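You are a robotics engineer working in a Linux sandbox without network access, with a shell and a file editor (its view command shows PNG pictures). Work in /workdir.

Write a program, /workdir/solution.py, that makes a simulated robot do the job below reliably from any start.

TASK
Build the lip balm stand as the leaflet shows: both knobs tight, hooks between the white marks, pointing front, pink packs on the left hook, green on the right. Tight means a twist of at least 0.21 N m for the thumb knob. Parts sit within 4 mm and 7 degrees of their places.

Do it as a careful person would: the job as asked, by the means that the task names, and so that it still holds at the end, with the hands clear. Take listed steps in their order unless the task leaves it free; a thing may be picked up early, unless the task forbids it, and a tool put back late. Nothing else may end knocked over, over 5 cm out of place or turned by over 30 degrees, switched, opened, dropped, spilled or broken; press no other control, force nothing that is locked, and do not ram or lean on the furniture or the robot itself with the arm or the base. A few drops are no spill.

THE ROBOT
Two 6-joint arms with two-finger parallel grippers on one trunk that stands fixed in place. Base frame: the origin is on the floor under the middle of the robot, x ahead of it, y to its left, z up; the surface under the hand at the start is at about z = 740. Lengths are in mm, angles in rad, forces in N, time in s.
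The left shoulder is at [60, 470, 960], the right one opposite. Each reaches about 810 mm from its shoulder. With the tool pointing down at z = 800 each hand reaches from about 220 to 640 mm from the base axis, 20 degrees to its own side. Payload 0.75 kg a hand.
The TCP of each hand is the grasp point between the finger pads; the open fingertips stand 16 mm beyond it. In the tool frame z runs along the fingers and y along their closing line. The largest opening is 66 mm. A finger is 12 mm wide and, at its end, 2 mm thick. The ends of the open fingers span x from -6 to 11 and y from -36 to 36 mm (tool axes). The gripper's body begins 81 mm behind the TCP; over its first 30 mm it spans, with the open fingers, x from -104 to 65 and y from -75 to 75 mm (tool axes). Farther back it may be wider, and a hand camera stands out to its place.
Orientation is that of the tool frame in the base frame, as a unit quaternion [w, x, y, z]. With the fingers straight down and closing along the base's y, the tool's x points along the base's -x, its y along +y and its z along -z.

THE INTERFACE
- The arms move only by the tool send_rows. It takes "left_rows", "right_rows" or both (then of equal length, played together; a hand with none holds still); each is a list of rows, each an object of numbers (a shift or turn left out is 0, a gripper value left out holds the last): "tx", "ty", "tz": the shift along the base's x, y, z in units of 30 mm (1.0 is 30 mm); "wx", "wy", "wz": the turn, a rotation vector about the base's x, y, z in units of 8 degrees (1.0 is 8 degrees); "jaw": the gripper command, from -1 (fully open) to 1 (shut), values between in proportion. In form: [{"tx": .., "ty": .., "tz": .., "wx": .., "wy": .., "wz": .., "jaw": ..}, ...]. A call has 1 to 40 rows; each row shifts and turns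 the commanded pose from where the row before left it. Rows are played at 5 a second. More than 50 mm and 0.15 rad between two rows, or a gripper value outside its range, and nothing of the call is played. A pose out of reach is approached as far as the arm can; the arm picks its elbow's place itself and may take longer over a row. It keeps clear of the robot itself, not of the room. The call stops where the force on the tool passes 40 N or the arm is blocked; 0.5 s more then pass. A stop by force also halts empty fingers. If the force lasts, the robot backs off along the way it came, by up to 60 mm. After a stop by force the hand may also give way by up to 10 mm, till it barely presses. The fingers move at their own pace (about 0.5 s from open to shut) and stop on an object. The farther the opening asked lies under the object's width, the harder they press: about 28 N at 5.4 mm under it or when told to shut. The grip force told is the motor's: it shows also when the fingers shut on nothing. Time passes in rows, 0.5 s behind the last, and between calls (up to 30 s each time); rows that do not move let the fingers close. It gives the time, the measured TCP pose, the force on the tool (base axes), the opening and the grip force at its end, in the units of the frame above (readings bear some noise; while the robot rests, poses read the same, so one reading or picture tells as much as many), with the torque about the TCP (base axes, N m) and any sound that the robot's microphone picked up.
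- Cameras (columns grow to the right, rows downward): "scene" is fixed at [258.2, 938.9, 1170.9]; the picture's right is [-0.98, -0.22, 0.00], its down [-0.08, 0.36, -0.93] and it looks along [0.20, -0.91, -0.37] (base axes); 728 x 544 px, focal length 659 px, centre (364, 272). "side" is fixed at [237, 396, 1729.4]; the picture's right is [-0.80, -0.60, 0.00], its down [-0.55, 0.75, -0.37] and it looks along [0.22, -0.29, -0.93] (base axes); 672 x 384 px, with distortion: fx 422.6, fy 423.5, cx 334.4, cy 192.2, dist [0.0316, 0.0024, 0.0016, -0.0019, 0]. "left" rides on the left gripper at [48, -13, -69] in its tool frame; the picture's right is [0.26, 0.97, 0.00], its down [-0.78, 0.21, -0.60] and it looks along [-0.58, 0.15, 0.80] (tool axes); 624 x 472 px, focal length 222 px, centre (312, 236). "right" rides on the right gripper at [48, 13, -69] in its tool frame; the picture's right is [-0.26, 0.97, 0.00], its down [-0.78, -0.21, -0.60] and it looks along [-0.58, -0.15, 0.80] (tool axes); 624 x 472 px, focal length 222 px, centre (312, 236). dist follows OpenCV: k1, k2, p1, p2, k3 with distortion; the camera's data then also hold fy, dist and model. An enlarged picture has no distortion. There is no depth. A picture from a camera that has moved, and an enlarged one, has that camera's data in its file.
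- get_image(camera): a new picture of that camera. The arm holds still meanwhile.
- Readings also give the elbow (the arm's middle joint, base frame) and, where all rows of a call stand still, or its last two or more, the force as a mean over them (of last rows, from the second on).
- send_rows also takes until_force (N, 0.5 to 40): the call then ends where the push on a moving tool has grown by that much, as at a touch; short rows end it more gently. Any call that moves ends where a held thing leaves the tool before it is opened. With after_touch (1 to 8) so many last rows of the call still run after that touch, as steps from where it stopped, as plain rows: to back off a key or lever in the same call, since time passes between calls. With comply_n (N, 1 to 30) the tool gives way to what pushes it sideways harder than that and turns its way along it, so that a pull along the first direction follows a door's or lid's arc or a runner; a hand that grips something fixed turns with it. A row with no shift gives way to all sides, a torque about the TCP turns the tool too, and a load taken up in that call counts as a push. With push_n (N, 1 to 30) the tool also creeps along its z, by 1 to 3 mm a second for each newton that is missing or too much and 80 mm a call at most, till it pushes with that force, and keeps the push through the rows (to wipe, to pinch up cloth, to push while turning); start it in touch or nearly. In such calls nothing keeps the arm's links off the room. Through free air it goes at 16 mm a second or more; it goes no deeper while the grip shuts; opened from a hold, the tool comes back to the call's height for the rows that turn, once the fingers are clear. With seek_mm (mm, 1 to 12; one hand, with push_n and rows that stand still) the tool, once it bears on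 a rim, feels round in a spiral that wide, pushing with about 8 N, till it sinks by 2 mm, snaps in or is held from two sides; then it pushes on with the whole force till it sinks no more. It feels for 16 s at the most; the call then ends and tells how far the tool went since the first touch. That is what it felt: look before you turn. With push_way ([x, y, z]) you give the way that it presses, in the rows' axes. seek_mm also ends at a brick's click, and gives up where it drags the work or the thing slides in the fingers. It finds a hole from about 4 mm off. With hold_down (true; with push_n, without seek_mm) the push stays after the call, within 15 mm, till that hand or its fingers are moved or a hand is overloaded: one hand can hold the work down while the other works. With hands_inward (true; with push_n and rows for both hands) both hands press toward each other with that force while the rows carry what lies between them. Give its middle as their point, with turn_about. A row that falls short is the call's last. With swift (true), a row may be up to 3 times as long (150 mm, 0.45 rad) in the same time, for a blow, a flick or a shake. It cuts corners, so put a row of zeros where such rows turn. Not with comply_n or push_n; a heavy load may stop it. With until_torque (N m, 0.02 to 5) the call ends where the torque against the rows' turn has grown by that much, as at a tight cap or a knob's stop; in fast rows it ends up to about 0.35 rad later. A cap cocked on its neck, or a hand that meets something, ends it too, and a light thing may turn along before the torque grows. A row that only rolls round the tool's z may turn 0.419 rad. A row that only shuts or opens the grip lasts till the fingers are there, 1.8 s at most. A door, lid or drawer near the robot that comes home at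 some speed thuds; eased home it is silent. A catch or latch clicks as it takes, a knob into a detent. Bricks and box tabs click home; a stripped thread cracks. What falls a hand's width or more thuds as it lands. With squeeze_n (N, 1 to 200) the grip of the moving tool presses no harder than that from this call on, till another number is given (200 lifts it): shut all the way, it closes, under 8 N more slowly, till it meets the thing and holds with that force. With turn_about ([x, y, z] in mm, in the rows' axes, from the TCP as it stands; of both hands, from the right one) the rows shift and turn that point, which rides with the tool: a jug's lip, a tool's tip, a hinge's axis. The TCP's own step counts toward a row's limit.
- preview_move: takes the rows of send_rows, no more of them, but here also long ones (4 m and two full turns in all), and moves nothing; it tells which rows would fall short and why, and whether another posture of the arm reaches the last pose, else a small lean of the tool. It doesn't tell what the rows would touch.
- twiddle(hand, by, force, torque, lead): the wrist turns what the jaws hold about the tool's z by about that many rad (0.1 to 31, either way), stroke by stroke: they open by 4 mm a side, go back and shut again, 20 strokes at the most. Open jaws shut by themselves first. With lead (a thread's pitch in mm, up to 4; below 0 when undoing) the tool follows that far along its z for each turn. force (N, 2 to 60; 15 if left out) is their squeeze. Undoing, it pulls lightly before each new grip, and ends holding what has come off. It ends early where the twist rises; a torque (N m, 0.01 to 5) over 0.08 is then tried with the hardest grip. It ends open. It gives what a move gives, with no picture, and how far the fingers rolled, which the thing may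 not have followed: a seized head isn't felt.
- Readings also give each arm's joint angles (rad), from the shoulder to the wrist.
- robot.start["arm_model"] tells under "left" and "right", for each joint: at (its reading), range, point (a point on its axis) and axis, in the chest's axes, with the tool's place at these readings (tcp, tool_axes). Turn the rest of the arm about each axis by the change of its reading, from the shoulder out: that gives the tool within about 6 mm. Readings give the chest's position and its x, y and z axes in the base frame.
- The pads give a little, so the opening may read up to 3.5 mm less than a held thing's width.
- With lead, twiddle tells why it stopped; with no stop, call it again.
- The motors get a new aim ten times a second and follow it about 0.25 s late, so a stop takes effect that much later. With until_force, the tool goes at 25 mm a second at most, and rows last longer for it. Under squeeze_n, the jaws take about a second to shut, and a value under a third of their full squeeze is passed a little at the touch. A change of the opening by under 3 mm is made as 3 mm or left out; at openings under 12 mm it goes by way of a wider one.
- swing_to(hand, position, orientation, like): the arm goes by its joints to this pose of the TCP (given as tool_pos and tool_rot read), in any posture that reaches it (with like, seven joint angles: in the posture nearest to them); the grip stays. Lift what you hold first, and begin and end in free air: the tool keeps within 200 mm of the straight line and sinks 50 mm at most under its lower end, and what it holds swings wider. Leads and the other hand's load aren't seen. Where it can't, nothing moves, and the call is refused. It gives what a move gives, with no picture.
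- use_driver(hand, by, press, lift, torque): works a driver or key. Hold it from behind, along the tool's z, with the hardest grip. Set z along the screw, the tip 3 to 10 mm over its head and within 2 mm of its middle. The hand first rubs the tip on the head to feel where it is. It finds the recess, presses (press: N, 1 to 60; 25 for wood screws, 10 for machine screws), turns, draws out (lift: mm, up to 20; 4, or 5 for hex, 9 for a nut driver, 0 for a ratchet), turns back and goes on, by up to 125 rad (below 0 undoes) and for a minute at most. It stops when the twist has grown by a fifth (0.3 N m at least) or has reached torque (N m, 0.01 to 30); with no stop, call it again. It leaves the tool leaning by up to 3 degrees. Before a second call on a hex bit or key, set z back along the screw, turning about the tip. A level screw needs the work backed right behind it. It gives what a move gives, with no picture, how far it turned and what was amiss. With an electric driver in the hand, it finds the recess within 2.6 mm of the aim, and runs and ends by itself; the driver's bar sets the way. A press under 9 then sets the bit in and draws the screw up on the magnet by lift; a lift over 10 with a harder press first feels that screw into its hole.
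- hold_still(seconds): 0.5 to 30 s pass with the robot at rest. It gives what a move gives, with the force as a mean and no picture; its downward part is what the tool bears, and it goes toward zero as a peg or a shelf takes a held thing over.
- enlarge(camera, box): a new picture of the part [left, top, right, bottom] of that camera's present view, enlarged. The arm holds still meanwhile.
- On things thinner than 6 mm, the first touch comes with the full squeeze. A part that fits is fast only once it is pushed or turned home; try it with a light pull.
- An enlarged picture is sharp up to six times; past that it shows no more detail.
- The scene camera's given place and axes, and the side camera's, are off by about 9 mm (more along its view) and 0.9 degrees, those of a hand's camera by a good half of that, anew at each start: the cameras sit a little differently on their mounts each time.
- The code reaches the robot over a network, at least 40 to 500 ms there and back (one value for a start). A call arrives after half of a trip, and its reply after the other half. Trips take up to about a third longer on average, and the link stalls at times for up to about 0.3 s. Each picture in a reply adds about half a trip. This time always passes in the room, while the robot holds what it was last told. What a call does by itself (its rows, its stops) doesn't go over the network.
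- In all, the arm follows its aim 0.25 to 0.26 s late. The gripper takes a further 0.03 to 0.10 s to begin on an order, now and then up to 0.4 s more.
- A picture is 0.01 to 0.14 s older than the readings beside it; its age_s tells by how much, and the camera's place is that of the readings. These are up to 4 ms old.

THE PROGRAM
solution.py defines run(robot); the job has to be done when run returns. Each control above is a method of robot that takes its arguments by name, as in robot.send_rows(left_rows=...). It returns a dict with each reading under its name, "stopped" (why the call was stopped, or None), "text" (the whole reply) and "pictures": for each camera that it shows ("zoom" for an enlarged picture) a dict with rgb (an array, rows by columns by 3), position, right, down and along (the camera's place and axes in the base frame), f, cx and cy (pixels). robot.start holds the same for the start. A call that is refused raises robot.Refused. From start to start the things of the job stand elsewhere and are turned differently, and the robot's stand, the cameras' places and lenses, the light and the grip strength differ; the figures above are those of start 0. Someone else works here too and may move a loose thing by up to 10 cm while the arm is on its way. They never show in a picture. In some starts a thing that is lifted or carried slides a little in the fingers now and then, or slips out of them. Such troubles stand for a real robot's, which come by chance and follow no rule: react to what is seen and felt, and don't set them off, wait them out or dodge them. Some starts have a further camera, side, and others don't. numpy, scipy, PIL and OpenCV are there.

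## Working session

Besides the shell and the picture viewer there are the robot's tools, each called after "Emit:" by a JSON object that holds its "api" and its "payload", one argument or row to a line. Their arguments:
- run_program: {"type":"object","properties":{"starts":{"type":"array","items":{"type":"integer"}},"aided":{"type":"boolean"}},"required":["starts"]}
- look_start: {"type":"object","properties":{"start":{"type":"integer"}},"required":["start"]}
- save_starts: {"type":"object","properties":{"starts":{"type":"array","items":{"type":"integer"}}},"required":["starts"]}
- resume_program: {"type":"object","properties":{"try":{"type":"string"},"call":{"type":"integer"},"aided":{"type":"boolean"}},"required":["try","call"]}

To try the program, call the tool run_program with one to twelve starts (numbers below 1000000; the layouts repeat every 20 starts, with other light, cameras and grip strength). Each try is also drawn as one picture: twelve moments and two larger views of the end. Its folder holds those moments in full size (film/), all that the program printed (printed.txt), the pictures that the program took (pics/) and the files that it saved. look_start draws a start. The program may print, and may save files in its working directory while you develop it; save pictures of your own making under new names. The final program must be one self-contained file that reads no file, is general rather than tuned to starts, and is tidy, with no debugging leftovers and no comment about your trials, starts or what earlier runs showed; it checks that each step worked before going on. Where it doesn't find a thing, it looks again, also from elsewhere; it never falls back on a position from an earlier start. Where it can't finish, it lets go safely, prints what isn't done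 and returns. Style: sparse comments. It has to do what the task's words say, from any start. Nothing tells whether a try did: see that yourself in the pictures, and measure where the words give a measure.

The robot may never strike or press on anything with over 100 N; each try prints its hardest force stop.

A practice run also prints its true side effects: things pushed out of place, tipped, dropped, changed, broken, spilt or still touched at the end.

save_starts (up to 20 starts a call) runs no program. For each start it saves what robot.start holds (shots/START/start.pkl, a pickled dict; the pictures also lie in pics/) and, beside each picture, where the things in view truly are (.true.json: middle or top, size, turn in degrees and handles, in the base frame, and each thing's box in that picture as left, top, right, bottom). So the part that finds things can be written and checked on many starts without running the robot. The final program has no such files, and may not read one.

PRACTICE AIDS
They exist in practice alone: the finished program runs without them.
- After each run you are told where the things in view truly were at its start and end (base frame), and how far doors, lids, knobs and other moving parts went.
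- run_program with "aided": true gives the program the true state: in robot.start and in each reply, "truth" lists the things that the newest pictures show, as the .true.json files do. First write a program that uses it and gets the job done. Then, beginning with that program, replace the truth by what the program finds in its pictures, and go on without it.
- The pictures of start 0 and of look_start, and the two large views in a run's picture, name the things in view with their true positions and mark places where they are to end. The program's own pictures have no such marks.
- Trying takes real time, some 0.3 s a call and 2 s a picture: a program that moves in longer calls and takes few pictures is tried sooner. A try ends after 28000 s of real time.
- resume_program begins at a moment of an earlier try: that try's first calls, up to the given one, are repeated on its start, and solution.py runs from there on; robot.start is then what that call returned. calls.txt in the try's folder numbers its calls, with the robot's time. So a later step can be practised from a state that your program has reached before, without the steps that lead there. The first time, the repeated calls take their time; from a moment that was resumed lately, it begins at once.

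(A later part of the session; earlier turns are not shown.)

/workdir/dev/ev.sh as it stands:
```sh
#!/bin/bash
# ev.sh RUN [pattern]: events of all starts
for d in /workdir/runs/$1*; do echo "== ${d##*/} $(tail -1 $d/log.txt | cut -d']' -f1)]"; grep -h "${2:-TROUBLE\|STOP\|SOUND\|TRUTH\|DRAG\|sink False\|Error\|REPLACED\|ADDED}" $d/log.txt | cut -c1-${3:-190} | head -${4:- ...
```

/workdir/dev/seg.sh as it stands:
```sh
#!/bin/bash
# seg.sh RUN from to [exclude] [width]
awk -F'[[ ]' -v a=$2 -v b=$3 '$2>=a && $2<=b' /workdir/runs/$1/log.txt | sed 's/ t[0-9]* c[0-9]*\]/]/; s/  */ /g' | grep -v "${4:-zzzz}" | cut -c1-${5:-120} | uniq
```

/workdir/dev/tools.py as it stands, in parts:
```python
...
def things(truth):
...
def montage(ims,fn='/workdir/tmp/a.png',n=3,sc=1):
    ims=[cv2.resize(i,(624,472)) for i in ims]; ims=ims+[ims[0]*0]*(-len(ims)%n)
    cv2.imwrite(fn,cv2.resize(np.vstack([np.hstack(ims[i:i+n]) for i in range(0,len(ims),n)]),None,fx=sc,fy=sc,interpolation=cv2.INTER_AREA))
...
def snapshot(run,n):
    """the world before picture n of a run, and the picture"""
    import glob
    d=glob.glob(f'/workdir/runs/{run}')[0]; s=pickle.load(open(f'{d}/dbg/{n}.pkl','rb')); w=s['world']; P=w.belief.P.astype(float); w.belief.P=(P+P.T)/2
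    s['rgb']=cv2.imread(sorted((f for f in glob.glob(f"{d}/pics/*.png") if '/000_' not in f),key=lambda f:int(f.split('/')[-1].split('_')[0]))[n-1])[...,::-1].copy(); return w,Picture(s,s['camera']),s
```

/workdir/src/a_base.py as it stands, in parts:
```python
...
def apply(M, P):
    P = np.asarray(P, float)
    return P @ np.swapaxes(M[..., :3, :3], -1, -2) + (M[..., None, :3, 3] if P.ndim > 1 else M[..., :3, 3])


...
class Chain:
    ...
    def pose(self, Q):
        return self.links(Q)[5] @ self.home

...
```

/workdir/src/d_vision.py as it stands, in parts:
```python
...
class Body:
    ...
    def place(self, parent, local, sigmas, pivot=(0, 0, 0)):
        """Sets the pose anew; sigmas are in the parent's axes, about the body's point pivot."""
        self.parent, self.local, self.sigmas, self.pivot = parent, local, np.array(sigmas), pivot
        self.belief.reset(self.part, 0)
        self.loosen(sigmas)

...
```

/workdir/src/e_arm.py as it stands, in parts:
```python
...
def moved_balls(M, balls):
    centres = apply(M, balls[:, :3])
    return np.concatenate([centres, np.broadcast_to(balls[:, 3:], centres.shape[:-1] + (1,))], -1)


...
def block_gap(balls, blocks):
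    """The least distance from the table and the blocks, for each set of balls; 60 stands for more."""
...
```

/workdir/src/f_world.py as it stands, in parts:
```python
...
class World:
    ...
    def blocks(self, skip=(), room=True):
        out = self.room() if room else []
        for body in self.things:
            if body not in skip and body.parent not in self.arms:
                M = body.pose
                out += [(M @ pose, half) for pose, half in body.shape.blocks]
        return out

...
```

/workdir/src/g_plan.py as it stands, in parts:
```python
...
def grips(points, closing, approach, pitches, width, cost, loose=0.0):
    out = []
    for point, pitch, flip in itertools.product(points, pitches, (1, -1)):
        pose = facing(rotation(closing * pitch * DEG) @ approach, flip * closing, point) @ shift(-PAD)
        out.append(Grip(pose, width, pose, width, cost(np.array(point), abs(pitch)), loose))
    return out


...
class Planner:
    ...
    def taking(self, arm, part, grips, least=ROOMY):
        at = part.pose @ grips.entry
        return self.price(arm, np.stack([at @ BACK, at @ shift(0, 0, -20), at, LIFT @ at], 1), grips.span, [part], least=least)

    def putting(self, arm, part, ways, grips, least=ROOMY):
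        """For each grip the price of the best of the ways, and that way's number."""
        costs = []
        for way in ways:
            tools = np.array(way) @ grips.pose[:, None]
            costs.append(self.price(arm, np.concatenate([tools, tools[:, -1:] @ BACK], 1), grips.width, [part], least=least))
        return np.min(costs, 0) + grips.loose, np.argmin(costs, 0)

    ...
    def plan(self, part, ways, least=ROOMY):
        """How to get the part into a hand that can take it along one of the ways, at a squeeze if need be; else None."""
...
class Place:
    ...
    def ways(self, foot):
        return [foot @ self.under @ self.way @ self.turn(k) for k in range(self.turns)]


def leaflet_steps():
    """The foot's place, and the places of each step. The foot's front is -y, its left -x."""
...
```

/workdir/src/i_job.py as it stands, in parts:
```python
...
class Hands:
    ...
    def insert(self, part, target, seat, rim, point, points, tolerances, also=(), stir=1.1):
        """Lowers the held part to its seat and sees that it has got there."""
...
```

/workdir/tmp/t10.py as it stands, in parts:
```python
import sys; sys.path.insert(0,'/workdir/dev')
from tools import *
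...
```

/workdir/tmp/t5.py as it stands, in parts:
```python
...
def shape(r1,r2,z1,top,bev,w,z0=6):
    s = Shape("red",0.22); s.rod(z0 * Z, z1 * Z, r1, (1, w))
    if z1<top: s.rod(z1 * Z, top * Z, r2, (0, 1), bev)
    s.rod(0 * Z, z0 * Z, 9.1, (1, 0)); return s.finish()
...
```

```bash
cd /workdir; dev/ev.sh 041 "CASE\|TROUBLE\|GOT\|GAVEUP\|DROP\|HUNT\|PROBE.*None\|Error\|FOUND \(hook\|pink\|green\)\|LAYDOWN" 130 40
```

```text
== 041_start2 [321 t602 c83]
[71 t102 c26] CASE pink lift
[89 t135 c27] DROP pink [350.   4. 845.]
[92 t138 c27] TROUBLE the pink pack has slipped out | drop < <lambda> < fetch
[105 t160 c29] HUNT [52, 53, 54, 55, 56, 57]
[106 t160 c35] PROBE pink on None True [-3.84  1.81 -0.02]
[137 t222 c38] GOT pink
[137 t222 c38] LAYDOWN pink
[141 t236 c38] TROUBLE laid | 
[152 t260 c41] HUNT [66, 67, 68, 69, 70, 71]
[153 t260 c46] PROBE pink on None True [-5.01  2.32 -0.68]
[153 t260 c48] CASE hook lift
[167 t292 c49] DROP hook [550. -26. 825.]
[170 t295 c49] TROUBLE the hook has slipped out | drop < <lambda> < fetch
[183 t326 c52] HUNT [75, 76, 77, 78, 79, 80]
[184 t326 c56] PROBE hook on None True [-1.97  0.91 -0.06]
[254 t460 c62] GOT hook
[254 t460 c62] LAYDOWN hook
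[258 t475 c62] TROUBLE laid | 
[270 t509 c65] HUNT [102, 103, 104, 105, 106, 107]
[277 t522 c70] PROBE hook on None False 
[285 t535 c73] FOUND hook [387.2 128.3 747.2] 41.3 [-0.8  6.9 -9.2]
[285 t535 c73] CASE green lift
[303 t570 c75] DROP green [415.  -6. 846.]
[306 t573 c75] TROUBLE the green pack has slipped out | drop < <lambda> < fetch
[319 t602 c77] HUNT [122, 123, 124, 125, 126, 127]
[320 t602 c83] PROBE green on None True [-3.91  4.71 -0.08]
[320 t602 c83] TROUBLE no way to handle the green pack | fetch
[320 t602 c83] TROUBLE no way to handle the green pack | fetch
[320 t602 c83] TROUBLE no way to handle the green pack | fetch
[320 t602 c83] TROUBLE no way to handle the green pack | fetch
[320 t602 c83] GAVEUP no way to handle the green pack
== 041_start3 [427 t912 c128]
[69 t108 c29] CASE hook lift
[84 t138 c31] DROP hook [ 546. -200.  829.]
[87 t141 c31] TROUBLE the hook has slipped out | drop < <lambda> < fetch
[102 t183 c35] HUNT [49, 50, 51, 52, 53, 54]
[103 t183 c39] PROBE hook on None True [3.23 1.53 0.04]
[131 t257 c42] GOT hook
[131 t257 c42] LAYDOWN hook
[135 t272 c43] TROUBLE laid | 
[146 t301 c46] HUNT [65, 66, 67, 68, 69, 70]
[151 t313 c51] PROBE hook on None False 
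[161 t332 c55] FOUND hook [351.9 106.6 757.1] 15.8 [ 1.9  3.8 -2.8]
[161 t332 c55] CASE green lift
[172 t350 c56] DROP green [ 348. -202.  848.]
[175 t354 c56] TROUBLE the green pack has slipped out | drop < <lambda> < fetch
[188 t385 c58] HUNT [85, 86, 87, 88, 89, 90]
[189 t385 c63] PROBE green on None True [1.35 1.86 0.17]
[202 t419 c65] GOT green
[202 t419 c65] LAYDOWN green
[207 t438 c65] TROUBLE laid | 
[220 t474 c68] HUNT [95, 96, 97, 98, 99, 100]
[228 t488 c75] FOUND green [ 436.5 -324.4  748.9] 99.4 [ 0.8  1.2 -0.2]
[228 t488 c76] CASE hook lift
[238 t513 c78] DROP hook [ 544. -113.  828.]
[241 t516 c78] TROUBLE the hook has slipped out | drop < <lambda> < fetch
[254 t543 c80] HUNT [109, 110, 111, 112, 113, 114]
[256 t543 c84] PROBE hook on None True [ 1.43  3.16 -0.6 ]
[262 t560 c86] TROUBLE the hook isn't where it should be | survey < grasp < fetch
[273 t585 c88] HUNT [121, 122, 123, 124, 125, 126]
[274 t585 c94] PROBE hook on None True [ 0.62  3.49 -3.29]
[301 t641 c96] GOT hook
[301 t641 c96] LAYDOWN hook
[305 t658 c97] TROUBLE laid | 
[316 t687 c99] HUNT [135, 136, 137, 138, 139, 140]
[336 t720 c109] FOUND hook [273.4 -44.4 746.1] 156.3 [ 1.3 -2.7 -6.4]
[336 t720 c110] CASE pink travel
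[361 t763 c112] DROP pink [381. 137. 918.]
[364 t766 c112] TROUBLE the pink pack has slipped out | drop < <lambda> < fetch
[377 t800 c114] HUNT [165, 166, 167, 168, 169, 170]
[378 t800 c119] PROBE pink on None True [-0.35  3.18  2.66]
[410 t868 c120] GOT pink
== 041_start5 [481 t1060 c144]
[72 t118 c28] CASE pink lift
[93 t164 c30] DROP pink [407. -31. 844.]
[96 t168 c30] TROUBLE the pink pack has slipped out | drop < <lambda> < fetch
[109 t199 c33] HUNT [55, 56, 57, 58, 59, 60]
[110 t199 c38] PROBE pink on None True [-1.43  2.35  0.31]
[144 t277 c41] GOT pink
[144 t277 c41] LAYDOWN pink
[149 t295 c41] TROUBLE laid | 
[160 t328 c44] HUNT [70, 71, 72, 73, 74, 75]
[161 t328 c49] PROBE pink on None True [-0.57  3.13  0.64]
[161 t328 c51] CASE hook lift
[176 t361 c54] DROP hook [ 579. -166.  828.]
[179 t364 c54] TROUBLE the hook has slipped out | drop < <lambda> < fetch
[192 t394 c56] HUNT [79, 80, 81, 82, 83, 84]
[193 t394 c60] PROBE hook on None True [0.48 3.02 0.88]
[227 t474 c63] GOT hook
[227 t474 c63] LAYDOWN hook
[231 t489 c63] TROUBLE laid | 
[242 t513 c66] HUNT [93, 94, 95, 96, 97, 98]
[249 t526 c70] PROBE hook on None False 
[257 t538 c73] FOUND hook [302.5 242.8 749.5] -148.2 [-1.5  2.5 -3.3]
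[257 t538 c73] CASE green lift
[271 t566 c74] DROP green [ 391. -115.  843.]
[274 t569 c74] TROUBLE the green pack has slipped out | drop < <lambda> < fetch
[288 t607 c78] HUNT [114, 115, 116, 117, 118, 119]
[289 t607 c84] PROBE green on None True [-1.38  1.74 -1.99]
[321 t682 c88] GOT green
[321 t682 c88] LAYDOWN green
[326 t703 c88] TROUBLE laid | 
[338 t746 c92] HUNT [128, 129, 130, 131, 132, 133]
[339 t746 c97] PROBE green on None True [-1.    4.36  1.08]
[339 t746 c97] CASE hook travel
[354 t786 c98] DROP hook [ 277.  -52. 1028.]
[357 t789 c98] TROUBLE the hook has slipped out | drop < <lambda> < fetch
[370 t820 c100] HUNT [138, 139, 140, 141, 142, 143]
[372 t820 c105] PROBE hook on None True [-2.32  2.52 -3.76]
[392 t864 c106] GOT hook
[392 t864 c106] LAYDOWN hook
[397 t881 c107] TROUBLE laid | 
[408 t909 c110] HUNT [151, 152, 153, 154, 155, 156]
== 041_start6 [261 t508 c82]
[69 t107 c27] CASE hook lift
[83 t133 c28] DROP hook [ 584. -184.  822.]
[86 t136 c28] TROUBLE the hook has slipped out | drop < <lambda> < fetch
[99 t165 c31] HUNT [49, 50, 51, 52, 53, 54]
[100 t165 c36] PROBE hook on None True [ 4.38 -1.49 -2.01]
[135 t235 c40] GOT hook
[135 t235 c40] LAYDOWN hook
[139 t249 c41] TROUBLE laid | 
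[150 t279 c43] TROUBLE the left arm was stopped on its way | travel < circle_round < hunt < take_stock < recover
[162 t310 c46] HUNT [69, 70, 71, 72, 73, 74]
[167 t320 c52] PROBE hook on None False 
[172 t334 c54] CASE green lift
[190 t364 c55] DROP green [ 397. -231.  847.]
[193 t367 c55] TROUBLE the green pack has slipped out | drop < <lambda> < fetch
[206 t396 c57] HUNT [86, 87, 88, 89, 90, 91]
[260 t508 c82] GAVEUP the green pack can't be found
== 041_start7 [157 t289 c54]
[61 t83 c23] CASE pink lift
[76 t120 c24] DROP pink [354. -11. 843.]
[79 t123 c24] TROUBLE the pink pack has slipped out | drop < <lambda> < fetch
[92 t157 c27] HUNT [45, 46, 47, 48, 49, 50]
[93 t157 c33] PROBE pink on None True [-3.94  0.1   1.72]
[106 t187 c34] GOT pink
[106 t187 c34] LAYDOWN pink
[110 t201 c34] TROUBLE laid | 
[121 t223 c37] HUNT [55, 56, 57, 58, 59, 60]
[122 t223 c43] PROBE pink on None True [-3.07  0.61  1.27]
[122 t223 c45] CASE hook lift
[139 t257 c45] DROP hook [553. -18. 821.]
[142 t260 c46] TROUBLE the hook has slipped out | drop < <lambda> < fetch
[155 t289 c48] HUNT [64, 65, 66, 67, 68, 69]
[156 t289 c53] PROBE hook on None True [-1.27  2.7  -5.82]
[156 t289 c53] TROUBLE no way to handle the hook | fetch
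[156 t289 c53] TROUBLE no way to handle the hook | fetch
[156 t289 c53] TROUBLE no way to handle the hook | fetch
[156 t289 c54] TROUBLE no way to handle the hook | fetch
[156 t289 c54] GAVEUP no way to handle the hook
== 041_start9 [338 t728 c113]
[81 t138 c38] CASE hook lift
[97 t170 c40] DROP hook [ 517. -111.  831.]
[100 t173 c40] TROUBLE the hook has slipped out | drop < <lambda> < fetch
[113 t207 c43] HUNT [57, 58, 59, 60, 61, 62]
[115 t207 c48] PROBE hook on None True [-1.01 -6.21  0.71]
[147 t276 c52] GOT hook
[147 t276 c52] LAYDOWN hook
[152 t297 c52] TROUBLE laid | 
[163 t323 c55] HUNT [72, 73, 74, 75, 76, 77]
[170 t338 c60] PROBE hook on None False 
[175 t350 c61] CASE green lift
[190 t385 c62] DROP green [377. -34. 840.]
[193 t388 c62] TROUBLE the green pack has slipped out | drop < <lambda> < fetch
[206 t416 c65] HUNT [88, 89, 90, 91, 92, 93]
[207 t416 c70] PROBE green on None True [-0.75 -5.59  0.35]
[237 t480 c72] GOT green
[237 t480 c72] LAYDOWN green
[243 t506 c73] TROUBLE laid | 
[254 t537 c75] HUNT [102, 103, 104, 105, 106, 107]
[255 t537 c81] PROBE green on None True [-0.96 -5.57 -1.53]
[255 t537 c82] CASE hook lift
[269 t569 c82] DROP hook [511. -21. 826.]
[272 t572 c82] TROUBLE the hook has slipped out | drop < <lambda> < fetch
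[285 t606 c85] HUNT [112, 113, 114, 115, 116, 117]
[337 t728 c113] GAVEUP the hook can't be found
```

```bash
cd /workdir && export OMP_NUM_THREADS=1 && python3 - <<'E'
import sys; sys.path.insert(0,'dev')
from tools import *
ims=[cv2.imread(f'runs/041_start{s}/dbg/{n}.jpg') for s,n in ((2,124),(2,128),(6,87),(6,89),(7,66),(7,70),(9,113),(9,115),(9,116))]
montage(ims,sc=0.8)
E
dev/seg.sh 041_start6 139 152 "zzz" 200; cat src/g_plan.py
```

```text
[139] TROUBLE laid | 
[140] pic64 scene x2.5 block q0.90 n112 z0.2 d[-0.0 -0.0 0.1 | 0.0 0.0 -0.0]
[140] pic64 scene x2.5 foot q0.70 n173 z0.4 d[0.0 -0.0 -0.1 | 0.0 -0.0 0.0]
[140] pic64 scene x2.5 rack q0.88 n36 z1.4 d[0.2 -0.6 -0.0 | -0.1 -0.0 -0.1]
[141] travel right [454. -84. 970.] err [0.3 -0.9 1.4 | -0.1 0.1 0.0]
[142] pic65 right x2.3 foot q0.84 n209 z1.8 d[0.6 -0.6 -1.4 | 0.1 0.0 0.0]
[142] pic65 right x2.3 rack q0.94 n40 z0.1 d[0.0 -0.0 -0.0 | -0.0 -0.0 -0.0]
[143] travel right [108. 39. 939.] err [0.0 0.6 -3.0 | -0.3 0.2 -0.2]
[144] pic66 right x2.7 foot q0.81 n231 z1.6 d[0.6 1.0 -0.3 | 0.0 -0.0 0.0]
[144] pic66 right x2.7 rack q0.83 n237 z1.0 d[0.1 -0.1 0.4 | -0.1 0.0 0.1]
[145] travel left [ 410. 275. 1054.] err [-1.9 -0.0 1.7 | 0.3 -0.1 0.0]
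[146] pic67 left x2.0 block q0.92 n73 z1.3 d[-1.1 -0.8 -2.1 | 0.1 -0.2 0.0]
[146] pic67 left x2.0 foot q0.71 n238 z1.8 d[0.8 -0.2 -0.7 | 0.0 0.0 0.1]
[147] travel right [ 277. 19. 1062.] err [-0.3 -0.1 -1.6 | -0.0 0.1 -0.2]
[148] pic68 right x2.6 foot q0.88 n192 z2.0 d[0.7 -1.8 -1.1 | 0.2 0.1 0.0]
[148] pic68 right x2.6 rack q0.80 n251 z0.8 d[0.1 0.3 0.3 | -0.0 0.0 0.0]
[150] STOP send_rows None 9] right_elbow: [101.1, -357.9, 1241.0] left joints allow a turn about the tool's z of: [0.0, -4.189] chest position: [0.0, -0.2, 960.1] chest axes: [[1.0, 0.0, 0.0], [0.0, 1
[150] TROUBLE the left arm was stopped on its way | travel < circle_round < hunt < take_stock < recover
[151] pic69 scene x2.5 block q0.79 n238 z0.4 d[0.0 -0.0 0.1 | 0.0 0.0 -0.0]
[151] pic69 scene x2.5 foot q0.82 n280 z0.5 d[0.0 -0.0 -0.1 | 0.0 -0.0 0.0]
[151] pic69 scene x2.5 rack q0.92 n38 z0.8 d[0.0 -0.2 0.1 | -0.0 -0.0 -0.0]
[152] travel right [372. -65. 988.] err [-1.4 -0.2 1.5 | -0.3 -0.2 0.5]
from collections import namedtuple
from f_world import *

# ---------------------------------------------------------------- choosing grasps

FOOT_RIM, FOOT_GYRATION = oblong(118, 77) + 8 * Z, 95.0
HANDY, ALOFT = frame(rotation(-90 * DEG * Z), [450, 140, TABLE]), shift(0, 0, 1e3)
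KNOB_GRIP, STROKE_STEP, LEAD, BLISTER = 12.5 * Z, 0.135, 1.25 / (2 * np.pi), 24


def resting(kind, *turns):
    """The poses in which a part, turned by these degrees about y and then x, lies on the plane z = 0."""
    shape, out = SHAPES[kind], []
    for about_y, about_x in turns:
        M = spin(about_x * DEG * X) @ spin(about_y * DEG * Y) @ shift(-shape.middle)
        out.append(shift(0, 0, -apply(M, shape.corners)[:, 2].min()) @ M)
    return out


RESTS = {kind: resting(kind, *turns) for kind, turns in dict(
    rack=[(0, 0)], foot=[(0, 0)], block=[(0, 0)], post=[(0, 90)], bar=[(0, 0), (0, 90)], knob=[(0, 0), (0, 180), (0, 90)],
    hook=[(90, 6), (-90, 6), (0, 8), (180, 0)], pink=[(0, 90), (0, -90)], green=[(0, 90), (0, -90)]).items()}


Grip = namedtuple("Grip", "pose width entry span cost loose")
Grip.__doc__ = """The tool's pose in a part's frame and the opening, while it holds and as it comes; a price, and a further
one for mounting the part with it."""


def grips(points, closing, approach, pitches, width, cost, loose=0.0):
    out = []
    for point, pitch, flip in itertools.product(points, pitches, (1, -1)):
        pose = facing(rotation(closing * pitch * DEG) @ approach, flip * closing, point) @ shift(-PAD)
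        out.append(Grip(pose, width, pose, width, cost(np.array(point), abs(pitch)), loose))
    return out


def post_grips():
    """A post that lies close to something tall is taken askew; it rolls flat against the pads."""
    out, places = [], np.outer([45, 75, 100, 125, 150, 175], Z)
    for closing, approach in [(X, Y), (X, -Y), (Y, X), (Y, -X)]:
        def price(point, pitch):
            return abs(point[2] - 110) / 60 + pitch / 60
        out += grips(places, closing, approach, range(-60, 61, 15), 16, price)
        for roll in np.array([-24, -14, 14, 24]) * DEG:
            for grip in grips(places[:4] - 12 * abs(roll) * approach, closing, approach, range(-45, 46, 15), 16, price):
                out.append(grip._replace(entry=spin(roll * Z) @ grip.pose, span=round(16 + 12 * abs(roll)), cost=grip.cost + 6 * abs(roll)))
    return out


def all_grips(kind):
    ring = range(-165, 181, 15)
    if kind == "post":
        return post_grips()
    if kind == "bar":
        points = [(x, 0, 10) for x in (-60, -30, 0, 30, 60)]
        return (grips(points, Y, -Z, ring, 6, lambda p, a: abs(p[0]) / 25 + a / 120)
                + grips(points, Z, Y, ring, 20, lambda p, a: abs(p[0]) / 25 + 1.5))
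    if kind == "knob":
        round_ = sum((grips([KNOB_GRIP], rotation(Z * a * DEG) @ X, -Z, ring, 30, lambda p, a: a / 40) for a in range(0, 180, 15)), [])
        return [grip._replace(pose=grip.pose @ shift(PAD * X), entry=grip.pose @ shift(PAD * X)) for grip in round_]
    if kind == "hook":
        out = grips(list(itertools.product((-9, -5, 0, 5, 9), [0], (1, -2, -5))), Y, -Z, range(-105, 106, 15), 12,
                    lambda p, a: abs(p[0]) / 15 + (p[2] + 5) / 8)
        for depth, roll in itertools.product((24, 45, 68), range(-90, 90, 15)):
            out += grips([rod_point(depth)], rotation(Y * roll * DEG) @ X, Y, ring, 4, lambda p, a: 0.6 + depth / 60 + abs(roll) / 90,
                         3 if depth < 30 else np.inf)
        return out
    points = [(s * x, 0, z) for s in (-1, 1) for x, z in ((16, 104), (16, 87), (20, 55), (20, 28))] + [(0, 0, 7), (0, 0, 86)]
    out = grips(points, Y, -Z, ring, 2, lambda p, a: 0.6 * (p[2] < 80))
    for side in (-1, 1):
        out += grips([(0, side * 8, z) for z in (35, 55)], X, -side * Y, range(-45, 46, 15), BLISTER, lambda p, a: 6 + a / 60, 4)
    return out


def stacked(grips):
    return Grip(*(np.array(values) for values in zip(*grips)))


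def pick(grips, k):
    return Grip(*(values[k] for values in grips))


def fitting_grips(arm, kind):
    """The grips at which only the pads meet the part."""
    grips = stacked(all_grips(kind))
    blocks, good = [(ALOFT @ pose, half) for pose, half in SHAPES[kind].blocks], np.zeros(len(grips.pose), bool)
    for width in set(grips.width):
        k = grips.width == width
        good[k] = block_gap(moved_balls(ALOFT @ grips.pose[k], arm.hand_balls(width + 6)), blocks) > 1.4
    return pick(grips, good)


Plan = namedtuple("Plan", "cost arm grip way meeting second", defaults=(None, None, None))
ROOMY, TIGHT, DEAR = 0.8, -1.5, 20


class Planner:
    def __init__(self, world):
        self.world = world
        self.grips = {kind: fitting_grips(world.arms[0], kind) for kind in ("post", "bar", "knob", "hook", *PACKS)}

    def shun(self, kind, grip):
        """Makes a grip that has failed dearer, and those like it."""
        grips = self.grips[kind]
        grips.cost[np.abs((grips.entry - grip.entry) * [1, 1, 1, 0.01]).max((1, 2)) < 0.3] += 1.5

    def price(self, arm, tools, widths, skip, spare=6.0, least=ROOMY):
        """What it costs the arm to go along each row of tool poses; infinite where it has less than the least room."""
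        Q = arm.solve(tools)
        slack = arm.chain.slack(Q).min(1) + 0.085 * (least < 0)
        smooth = np.abs(np.diff(Q, axis=1)).max((1, 2)) < 0.9
        cost, blocks = np.full(len(tools), np.inf), self.world.blocks(skip)
        body = self.world.clearance(arm, None, skip, alone=True, load=False)
        for width in set(widths):
            k = np.flatnonzero((slack > 0.05) & smooth & (widths == width))
            if len(k):
                fingers = block_gap(moved_balls(tools[k], arm.finger_balls(width + spare)), blocks).min(1)
                k, fingers = k[fingers > least], fingers[fingers > least]
            if len(k):
                room = body(Q[k].reshape(-1, 6)).reshape(len(k), -1).min(1)
                cost[k] = 8 / (room - min(least, 0) + 3) + 1.5 / (fingers - min(least, 0) + 0.5) + 0.12 / slack[k]
                cost[k[room <= least]] = np.inf
        return cost

    def allows(self, arm, tool, width, part):
        """Whether a pose that sight has corrected is still about possible."""
        return np.isfinite(self.price(arm, np.array([[tool, tool]]), np.array([width]), self.world.members(part), 0, -4)[0])

    def taking(self, arm, part, grips, least=ROOMY):
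        at = part.pose @ grips.entry
        return self.price(arm, np.stack([at @ BACK, at @ shift(0, 0, -20), at, LIFT @ at], 1), grips.span, [part], least=least)

    def putting(self, arm, part, ways, grips, least=ROOMY):
        """For each grip the price of the best of the ways, and that way's number."""
        costs = []
        for way in ways:
            tools = np.array(way) @ grips.pose[:, None]
            costs.append(self.price(arm, np.concatenate([tools, tools[:, -1:] @ BACK], 1), grips.width, [part], least=least))
        return np.min(costs, 0) + grips.loose, np.argmin(costs, 0)

    def meeting(self, giver, taker, part, given, taken):
        """Where the part can pass from one hand to the other with these grips: a price and the part's pose."""
        world, n = self.world, 1500
        H = np.tile(np.eye(4), (n, 1, 1))
        H[:, :3, :3] = Rotation.from_quat(world.random.normal(size=(n, 4))).as_matrix()
        H[:, :3, 3] = world.random.uniform([270, -230, 880], [480, 230, 1130], (n, 3)) - H[:, :3, :3] @ part.shape.middle
        Q = [arm.solve(np.stack([H @ grip.pose @ BACK, H @ grip.pose], 1)) for arm, grip in ((giver, given), (taker, taken))]
        slack = np.minimum(giver.chain.slack(Q[0]), taker.chain.slack(Q[1])).min(1)
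        slack[np.abs(np.diff(np.concatenate(Q, 2), axis=1)).max((1, 2)) > 0.6] = 0
        k = np.argsort(-slack)[:50]
        k = k[slack[k] > 0.12]
        if not len(k):
            return np.inf, None
        a, b = Q[0][k, 1], Q[1][k, 1]
        rooms = [world.clearance(arm, 30, [part], alone=True, load=False)(q) for arm, q in ((giver, a), (taker, b))]
        rooms += [block_gap(moved_balls(H[k], part.shape.balls), world.blocks([part])),
                  ball_gap(giver.limb_balls(a), taker.limb_balls(b)),
                  ball_gap(moved_balls(H[k], part.shape.balls), np.concatenate([giver.limb_balls(a), taker.limb_balls(b)], 1))]
        room = np.min(rooms, 0)
        cost = np.where(room > 20, 20 / np.maximum(room, 1) + 0.15 / slack[k], np.inf)
        return cost.min(), H[k[cost.argmin()]]

    def passing(self, giver, part, given, first, second):
        """The cheapest change of hands, from the grips given at the prices first to any grip at the prices second."""
        taker, grips, pairs, plans = self.world.other(giver), self.grips[part.kind], [], []
        second = np.where(grips.span == grips.width, second, np.inf)
        options = [[k for k in np.argsort(cost)[:150] if np.isfinite(cost[k])] for cost in (first, second)]
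        if not all(options):
            return None
        theirs = np.array([np.concatenate([moved_balls(grips.pose[j] @ shift(0, 0, back), taker.hand_balls(grips.width[j] + 14))
                                           for back in (0, -25)]) for j in options[1]])
        for i in options[0]:
            room = ball_gap(theirs, moved_balls(given.pose[i], giver.hand_balls(given.width[i] + 10)))
            opposed = grips.pose[options[1], :3, 2] @ given.pose[i, :3, 2]
            pairs += [(first[i] + second[j] + 25 / r + max(0, o), i, j) for j, r, o in zip(options[1], room, opposed) if r > 6]
        for cost, i, j in sorted(pairs)[:40]:
            if len(plans) < 4:
                extra, pose = self.meeting(giver, taker, part, pick(given, i), pick(grips, j))
                plans += [Plan(cost + extra + 2.5, giver, pick(given, i), None, pose, pick(grips, j))] * bool(np.isfinite(extra))
        return min(plans, key=lambda plan: plan.cost, default=None)

    def held(self, part):
        pose, width = inverse(part.seat), max(part.parent.width, 0)
        return stacked([Grip(pose, width, pose, width, 0.0, part.parent.hold.loose)])

    def plan(self, part, ways, least=ROOMY):
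        """How to get the part into a hand that can take it along one of the ways, at a squeeze if need be; else None."""
        world, grips, plans = self.world, self.grips[part.kind], []
        puts = {arm: self.putting(arm, part, ways, grips, least)[0] + grips.cost for arm in world.arms}
        if part.parent in world.arms:
            given = self.held(part)
            (cost,), (way,) = self.putting(part.parent, part, ways, given, least)
            plans.append(Plan(cost, part.parent, pick(given, 0), way))
            takes = {part.parent: np.zeros(1)}
        else:
            given, takes = grips, {arm: self.taking(arm, part, grips, least) for arm in world.arms}
            for arm in world.arms:
                k = np.argmin(takes[arm] + puts[arm])
                plans.append(Plan((takes[arm] + puts[arm])[k], arm, pick(grips, k)))
        for arm in takes:
            first, second = takes[arm] + given.cost * 0.7, puts[world.other(arm)]
            if first.min() + second.min() + 3.5 < min(plan.cost for plan in plans):
                plans += filter(None, [self.passing(arm, part, given, first, second)])
        pads, putting = apply(grips.pose, PAD), np.minimum(*puts.values())
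        for arm in takes:
            # As a detour, the other hand can hold the part away from where it is to be gripped.
            if np.isfinite(putting).any() and not np.isfinite([plan.cost for plan in plans]).any():
                second = grips.cost - np.minimum(norm(pads - pads[putting.argmin()]), 60) / 20 + world.random.uniform(10, 12, len(pads))
                plans += filter(None, [self.passing(arm, part, given, takes[arm] + given.cost * 0.7, second)])
        best = min(plans, key=lambda plan: plan.cost)
        if np.isfinite(best.cost):
            return best._replace(cost=best.cost + DEAR * (least == TIGHT))
        return self.plan(part, ways, TIGHT) if least == ROOMY else None

    def shifting(self, part, goal):
        """The hand and the grip for sliding a mounted part to a pose near by; None if there is none."""
        grips = self.grips[part.kind]
        here, there = part.pose @ grips.pose, goal @ grips.pose
        tools = np.stack([here @ BACK, here @ shift(0, 0, -20), here, there, there @ BACK], 1)
        costs = np.array([self.price(arm, tools, grips.width, [part]) for arm in self.world.arms]) + grips.cost + grips.loose
        hand, k = np.unravel_index(costs.argmin(), costs.shape)
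        return Plan(costs[hand, k], self.world.arms[hand], pick(grips, k)) if np.isfinite(costs[hand, k]) else None

    def reaches(self, place, foot):
        """Whether some hand can serve the place with the foot where it is."""
        grips = self.grips[place.kind]
        ways = place.ways(foot.pose)
        if place.kind == "knob" and self.stroke(place.part, foot.pose @ place.nominal)[0] is None:
            return False
        return any((self.putting(arm, None, ways, grips)[0] < 5).sum() >= 3 for arm in self.world.arms)

    def drag(self, foot):
        """The pull at a socket or post that brings the foot nearest to facing the robot: hand, fork and the foot's poses."""
        world, stand, options = self.world, self.world.members(foot), []
        rim = np.linspace(FOOT_RIM, np.roll(FOOT_RIM, -1, 0), 16).reshape(-1, 3) @ np.eye(3, 4)
        blocks = [(ALOFT @ pose, half) for pose, half in world.blocks(stand)]

        def room(M):
            return block_gap(moved_balls(ALOFT @ M, rim), blocks)

        def awkwardness(M):
            d = gap(M, HANDY)
            return np.hypot(norm(d[:2]) / 100, d[5] / 0.8)

        least, now = min(15, room(foot.pose) - 1), awkwardness(foot.pose)
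        for side, way in itertools.product((-1, 1), unit(circle(1, 16))):
            pin, poses = np.array([side * SOCKET_X, STAND_Y, 32]), [foot.pose]
            pin[2] += 30 * any(post.seat[0, 3] * side > 0 for post in stand if post.kind == "post")
            turn = np.cross(pin, way) * Z / FOOT_GYRATION ** 2
            step = nudge(np.eye(4), np.r_[way, turn] * 10 / norm(way + np.cross(turn, pin)))
            while len(poses) < 11 and room(poses[-1] @ step) > least:
                poses.append(poses[-1] @ step)
                if len(poses) in (5, 7, 9, 11) and awkwardness(poses[-1]) < now - 0.1:
                    options.append((awkwardness(poses[-1]), pin, way, np.array(poses)))
        for _, pin, way, poses in sorted(options, key=lambda option: option[0]):
            forks = stacked(grips([pin], way, -Z, range(-80, 81, 10), 30 if pin[2] > 48 else 40, lambda p, a: 0))
            along = np.concatenate([poses[::2] @ forks.pose[:, None], (poses[-1] @ forks.pose @ BACK)[:, None]], 1)
            costs = [self.price(arm, np.stack([along[:, 0] @ BACK, along[:, 0]], 1), forks.width, [], 12)
                     + self.price(arm, along, forks.width, stand, 25) + 9 * bool(arm.load) for arm in world.arms]
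            hand, k = np.unravel_index(np.argmin(costs), np.shape(costs))
            if costs[hand][k] < 3.5:
                return world.arms[hand], pick(forks, k), poses
        return None

    def berth(self, part):
        """A pose on a free spot of the table, lying if possible, where the hand can let go of the part."""
        world, arm, random, n = self.world, part.parent, self.world.random, 6000
        rests = [rest @ spin(k * np.pi / 2 * Z * (part.kind == "post")) for rest in RESTS[part.kind] for k in range(4)]
        tilts = random.normal(size=(n, 3)) * np.resize([0, 0, 0.2, 0.6], (n, 1))
        poses = np.array([spin(random.uniform(0, 2 * np.pi) * Z) @ spin(tilt) @ rests[random.integers(len(rests))] for tilt in tilts])
        x, balls = world.all("rack")[0].pose[0, 3], moved_balls(poses, part.shape.balls)
        poses[:, :3, 3] += random.uniform([x - 130, -420, TABLE], [x + 100, 300, TABLE], (n, 3))
        poses[:, 2, 3] -= (balls[..., 2] - balls[..., 3]).min(1)
        room = block_gap(moved_balls(ALOFT @ poses, part.shape.balls), [(ALOFT @ M, half) for M, half in world.blocks([part])])
        tools = poses @ inverse(part.seat)
        costs = self.price(arm, np.stack([LIFT @ tools, tools, tools @ BACK], 1), np.full(n, arm.width), [part])
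        costs += np.where(room > 8, 90 / np.maximum(room, 1), np.inf) + 0.3 * apply(poses, part.shape.middle)[:, 2]
        return poses[costs.argmin()] if np.isfinite(costs.min()) else None

    def stroke(self, knob, pose):
        """The hand and its poses, in the frame of the knob at pose, for the best clockwise stroke."""
        best = 0, None, None
        for arm, pitch in ((a, p) for p in sorted(range(-70, 71, 10), key=abs) for a in self.world.arms):
            grip = facing(rotation(X * pitch * DEG) @ -Z, X, KNOB_GRIP) @ shift(-PAD * [0.4, 0, 1])
            grips = np.array([spin(-Z * STROKE_STEP * k) @ grip for k in range(100)])
            tools, run = pose @ grips, 0
            ways = np.stack([tools @ shift(0, 0, -25), tools], 1)
            free = self.price(arm, ways, np.full(100, 31), [knob], 12) < 3.2
            smooth = np.r_[False, np.abs(np.diff(arm.solve(tools), axis=0)).max(1) < 0.33]
            for k in range(100):
                run = free[k] * (run * smooth[k] + 1)
                score = run / (1 + abs(pitch) / 40)
                if run >= 5 and score > best[0]:
                    best = score, arm, grips[k + 1 - run:k + 1]
            if best[0] > 35:
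                break
        return best[1:]


# ---------------------------------------------------------------- where the parts go

Fit = namedtuple("Fit", "pivot sigmas stray limits")
Fit.__doc__ = "How a part sits: about which of its points, how exactly as a rule and after a mishap, and how far off it may be."
HUNG = Fit(HOLE, [1.5, 2, 0.7, 0.05, 0.03, 0.06], [0, 8, 0, 0.03, 0.03, 0.1], [3.5, 2.8, 3, 10 * DEG, 6 * DEG, 5.5 * DEG])
FITS = dict(post=Fit(20 * Z, [0.3, 0.3, 1, 0.012, 0.012, 0.02], [0, 0, 5, 0, 0, 0], [3, 3, 3.5, 0.07, 0.07, 0.2]),
            bar=Fit(0 * Z, [2, 2, 1, 0.01, 0.01, 0.012], [0, 0, 6, 0, 0.05, 0], [8, 8, 3.5, 0.1, 0.04, 0.1]),
            knob=Fit(0 * Z, [0.3, 0.3, 1.5, 0.01, 0.01, 0.001], [0, 0, 3, 0, 0, 0], None),
            hook=Fit(0 * Z, [1.5, 0.2, 1.5, 0.03, 0.01, 0.01], [6, 0, 1, 0, 0, 0], [2.6, 3, 3, 0.1, 0.1, 0.1]),
            pink=HUNG, green=HUNG)


class Place:
    """A part's seat in the frame of the place that carries it, and the way in; turns counts its like-looking turns."""

    def __init__(self, name, kind, on, seat, way, turns=1):
        self.name, self.kind, self.on, self.seat, self.way, self.turns = name, kind, on, seat, np.array(way), turns
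        self.under, self.fit = on.nominal if on else np.eye(4), FITS.get(kind)
        self.nominal, self.part, self.done, self.corrections = self.under @ seat, None, False, 0

    def turn(self, k):
        return spin(Z * 2 * np.pi * k / self.turns)

    def ways(self, foot):
        return [foot @ self.under @ self.way @ self.turn(k) for k in range(self.turns)]


def leaflet_steps():
    """The foot's place, and the places of each step. The foot's front is -y, its left -x."""
    def lowered(name, kind, on, point, heights, turns):
        return Place(name, kind, on, shift(point), [shift(point + h * Z) for h in heights], turns)

    def hung(row, colour, hook, depth):
        way = [shift(rod_point(y) - HOLE) for y in (25 - ROD_TIP[1], -ROD_TIP[1], -ROD_KNEE[1], depth)]
        return Place("%s %s pack" % (row, colour), colour, hook, shift(0, 0, -3.9) @ way[-1], way)

    sides = (("left", -1), ("right", 1))
    foot = Place("foot", "foot", None, np.eye(4), [])
    posts = [lowered(name + " post", "post", foot, [s * SOCKET_X, STAND_Y, FLOOR_Z], (73, 48, 0), 4) for name, s in sides]
    bar = lowered("cross bar", "bar", foot, [0, STAND_Y, SHOULDER_Z], (67, 42, 0), 2)
    knobs = [lowered(name + " knob", "knob", post, [0, 0, BAR_Z - FLOOR_Z], (47, 22, 8), 5) for (name, _), post in zip(sides, posts)]
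    hooks = [lowered(name + " hook", "hook", bar, [s * HOOK_X, 0, 20], (48, 23, 0), 1) for name, s in sides]
    rows = [[hung(row, colour, hook, depth) for colour, hook in zip(PACKS, hooks)] for row, depth in (("rear", 28), ("front", 58))]
    return foot, [posts, [bar], knobs, hooks] + rows
```

View /workdir/tmp/a.png

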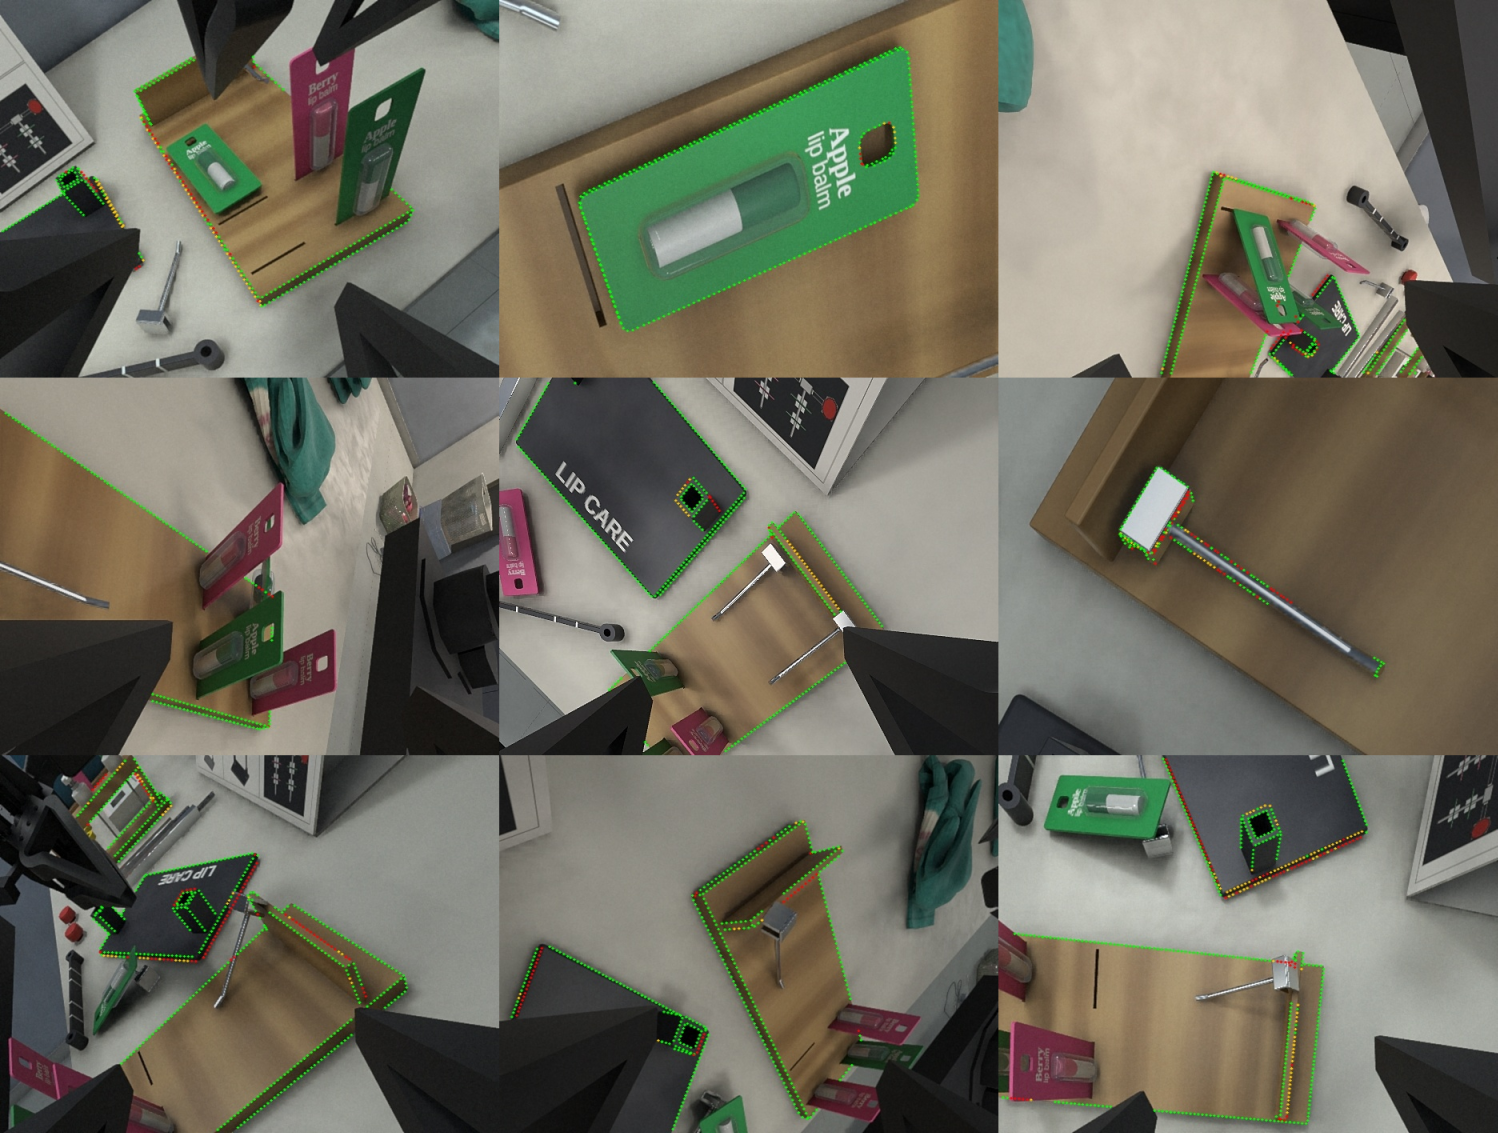

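```bash
cd /workdir && export OMP_NUM_THREADS=1 && grep -A14 "^## 150 " runs/041_start6/talk.txt | cut -c1-260 | head -8; tail -12 runs/041_start2/log.txt | cut -c1-150; cat > tmp/t11.py <<'E'
import sys; sys.path.insert(0,'/workdir/dev')
from tools import *
for run,n,kind in (('041_start2',128,'green'),('041_start7',70,'hook')):
    w,p,s=snapshot(run,n); b=w.things[-1]; print(b.kind,w.fit(p,b),apply(b.pose,b.shape.middle),b.pose[:3,:3].round(2).tolist())
    pl=Planner(w); g=pl.grips[kind]; base,steps=leaflet_steps(); place=[p for p in sum(steps,[]) if p.kind==kind][0]; ways=place.ways(w.all('foot')[0].pose)
    blk=w.all('block')[0]; print('block z',blk.pose[2,3],'gap',block_gap(moved_balls(b.pose,b.shape.balls),w.blocks([b])))
    for least in (ROOMY,TIGHT):
        for arm in w.arms:
            t=pl.taking(arm,b,g,least); pu=pl.putting(arm,b,ways,g,least)[0]
            print(least,arm.hand,np.isfinite(t).sum(),np.isfinite(pu).sum())
    print(pl.plan(b,ways) is not None)
E
python3 tmp/t11.py; sed -n 1,200p src/c_parts.py | grep -n "def hook\|def pack\|def block" -A14 | cut -c1-170
```

```text
## 150 send_rows {'left_rows': 7}
time: 279.2
left_tool_pos: [208.3, 258.4, 910.9]
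left_tool_rot: [-0.05, 0.768, -0.375, 0.516]
left_ft_force: [-1.1, -7.7, -5.0]
left_torque: [-0.06, -0.19, 0.23]
left_width: 65.5
left_finger_force: 0.1
[320 t602 c83] plan green None
[320 t602 c83] TROUBLE no way to handle the green pack | fetch
[320 t602 c83] plan green None
[320 t602 c83] TROUBLE no way to handle the green pack | fetch
[320 t602 c83] plan green None
[320 t602 c83] TROUBLE no way to handle the green pack | fetch
[320 t602 c83] plan green None
[320 t602 c83] TROUBLE no way to handle the green pack | fetch
[320 t602 c83] plan green None
[320 t602 c83] GAVEUP no way to handle the green pack
[321 t602 c83] SCORE post [-163.2 -35.3 8. ]y4t90 [-225.1 -48.8 8. ]y-4t90 | bar [ 32.5 -165.5 10. ]y158t0 | knob [-109.6 -248.8 10. ]y-39t0 [-145.2 -
[321 t602 c83] END
green -1 [478.63 -13.03 765.29] [[-0.12, 0.0, 0.99], [-0.99, -0.0, -0.12], [0.0, -1.0, 0.0]]
block z 739.9232538488436 gap -1.5205812
0.8 left 0 80
0.8 right 0 0
-1.5 left 0 82
-1.5 right 0 0
False
hook -1 [548.88 -15.07 759.78] [[-0.11, 0.98, -0.18], [-0.99, -0.11, 0.03], [0.01, 0.18, 0.98]]
block z 739.8856730814987 gap -2.886516
0.8 left 0 227
0.8 right 0 0
-1.5 left 0 248
-1.5 right 0 0
False
52:def block_shape():
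53-    s = Shape("wood")
54-    s.box([-75, -150, 0], [75, 150, 16], 1, base=0.3)
55-    s.box([-70, 117, 16], [70, 123, 55.9], 0.8, skip=(-3,), weight=0.5)
56-    return s.finish()
57-
58-
59-def rack_shape():
60-    s = Shape("wood", 0.5)
61-    s.box([-115, -32, 0], [115, 32, 11], 1, base=0.3)
62-    s.box([-104.7, -20.8, 70.7], [104.7, 20.8, 90], 1, block=False)
63-    s.block([-104.7, -20.8, 0], [104.7, 20.8, 90])
64-    for x in (-99.7, 99.7):
65-        s.box([x - 5, -20.8, 11], [x + 5, 20.8, 70.7], 1, skip=(3, -3), weight=0.5, block=False)
66-    for x in (-75, 0, 75):
--
72:def hook_shape():
73-    s = Shape()
74-    s.box([-12, -6.3, 0], [12, 6.3, 2.9], 0.5)
75-    s.box([-12, -6.3, -19], [12, -3.3, 0], 0.4, skip=(3,))
76-    s.box([-12, 3.3, -15.8], [12, 6.3, 0], 0.4, skip=(3,))
77-    s.rod(ROD_ROOT, ROD_KNEE, 2.3, (0, 0), sides=12)
78-    s.rod(ROD_KNEE, ROD_TIP, 2.3, (0, 1), sides=12)
79-    return s.finish()
80-
81-
82:def pack_shape(tone):
83-    s, upright = Shape(tone), spin(X * np.pi / 2)
84-    card, hole = apply(upright, oblong(26, 57.5, 3)) + 57.5 * Z, apply(upright, oblong(6.12, 6.27, 3.54)) + HOLE
85-    for y in (-1, 1):
86-        s.loop(card[::-y] + y * 0.9 * Y, y * Y)
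87-        s.loop(hole[::y] + y * 0.9 * Y, y * Y)
88-    for x0, x1, z0, z1 in [(-25, 25, 1, 94.5), (-25, 25, 107.5, 114.5), (-25, -6.5, 80, 114), (6.5, 25, 80, 114)]:
89-        s.box([x0, -0.8, z0], [x1, 0.8, z1], weight=0, block=False)
90-    s.block([-26, -1, 0], [26, 1, 115])
91-    s.box([-12, -9.5, 15], [12, 9.5, 75], weight=0)
92-    return s.finish()
93-
94-
95-def finger_shape(side):
96-    """One finger with its tip's inner edge at y = 0."""
```

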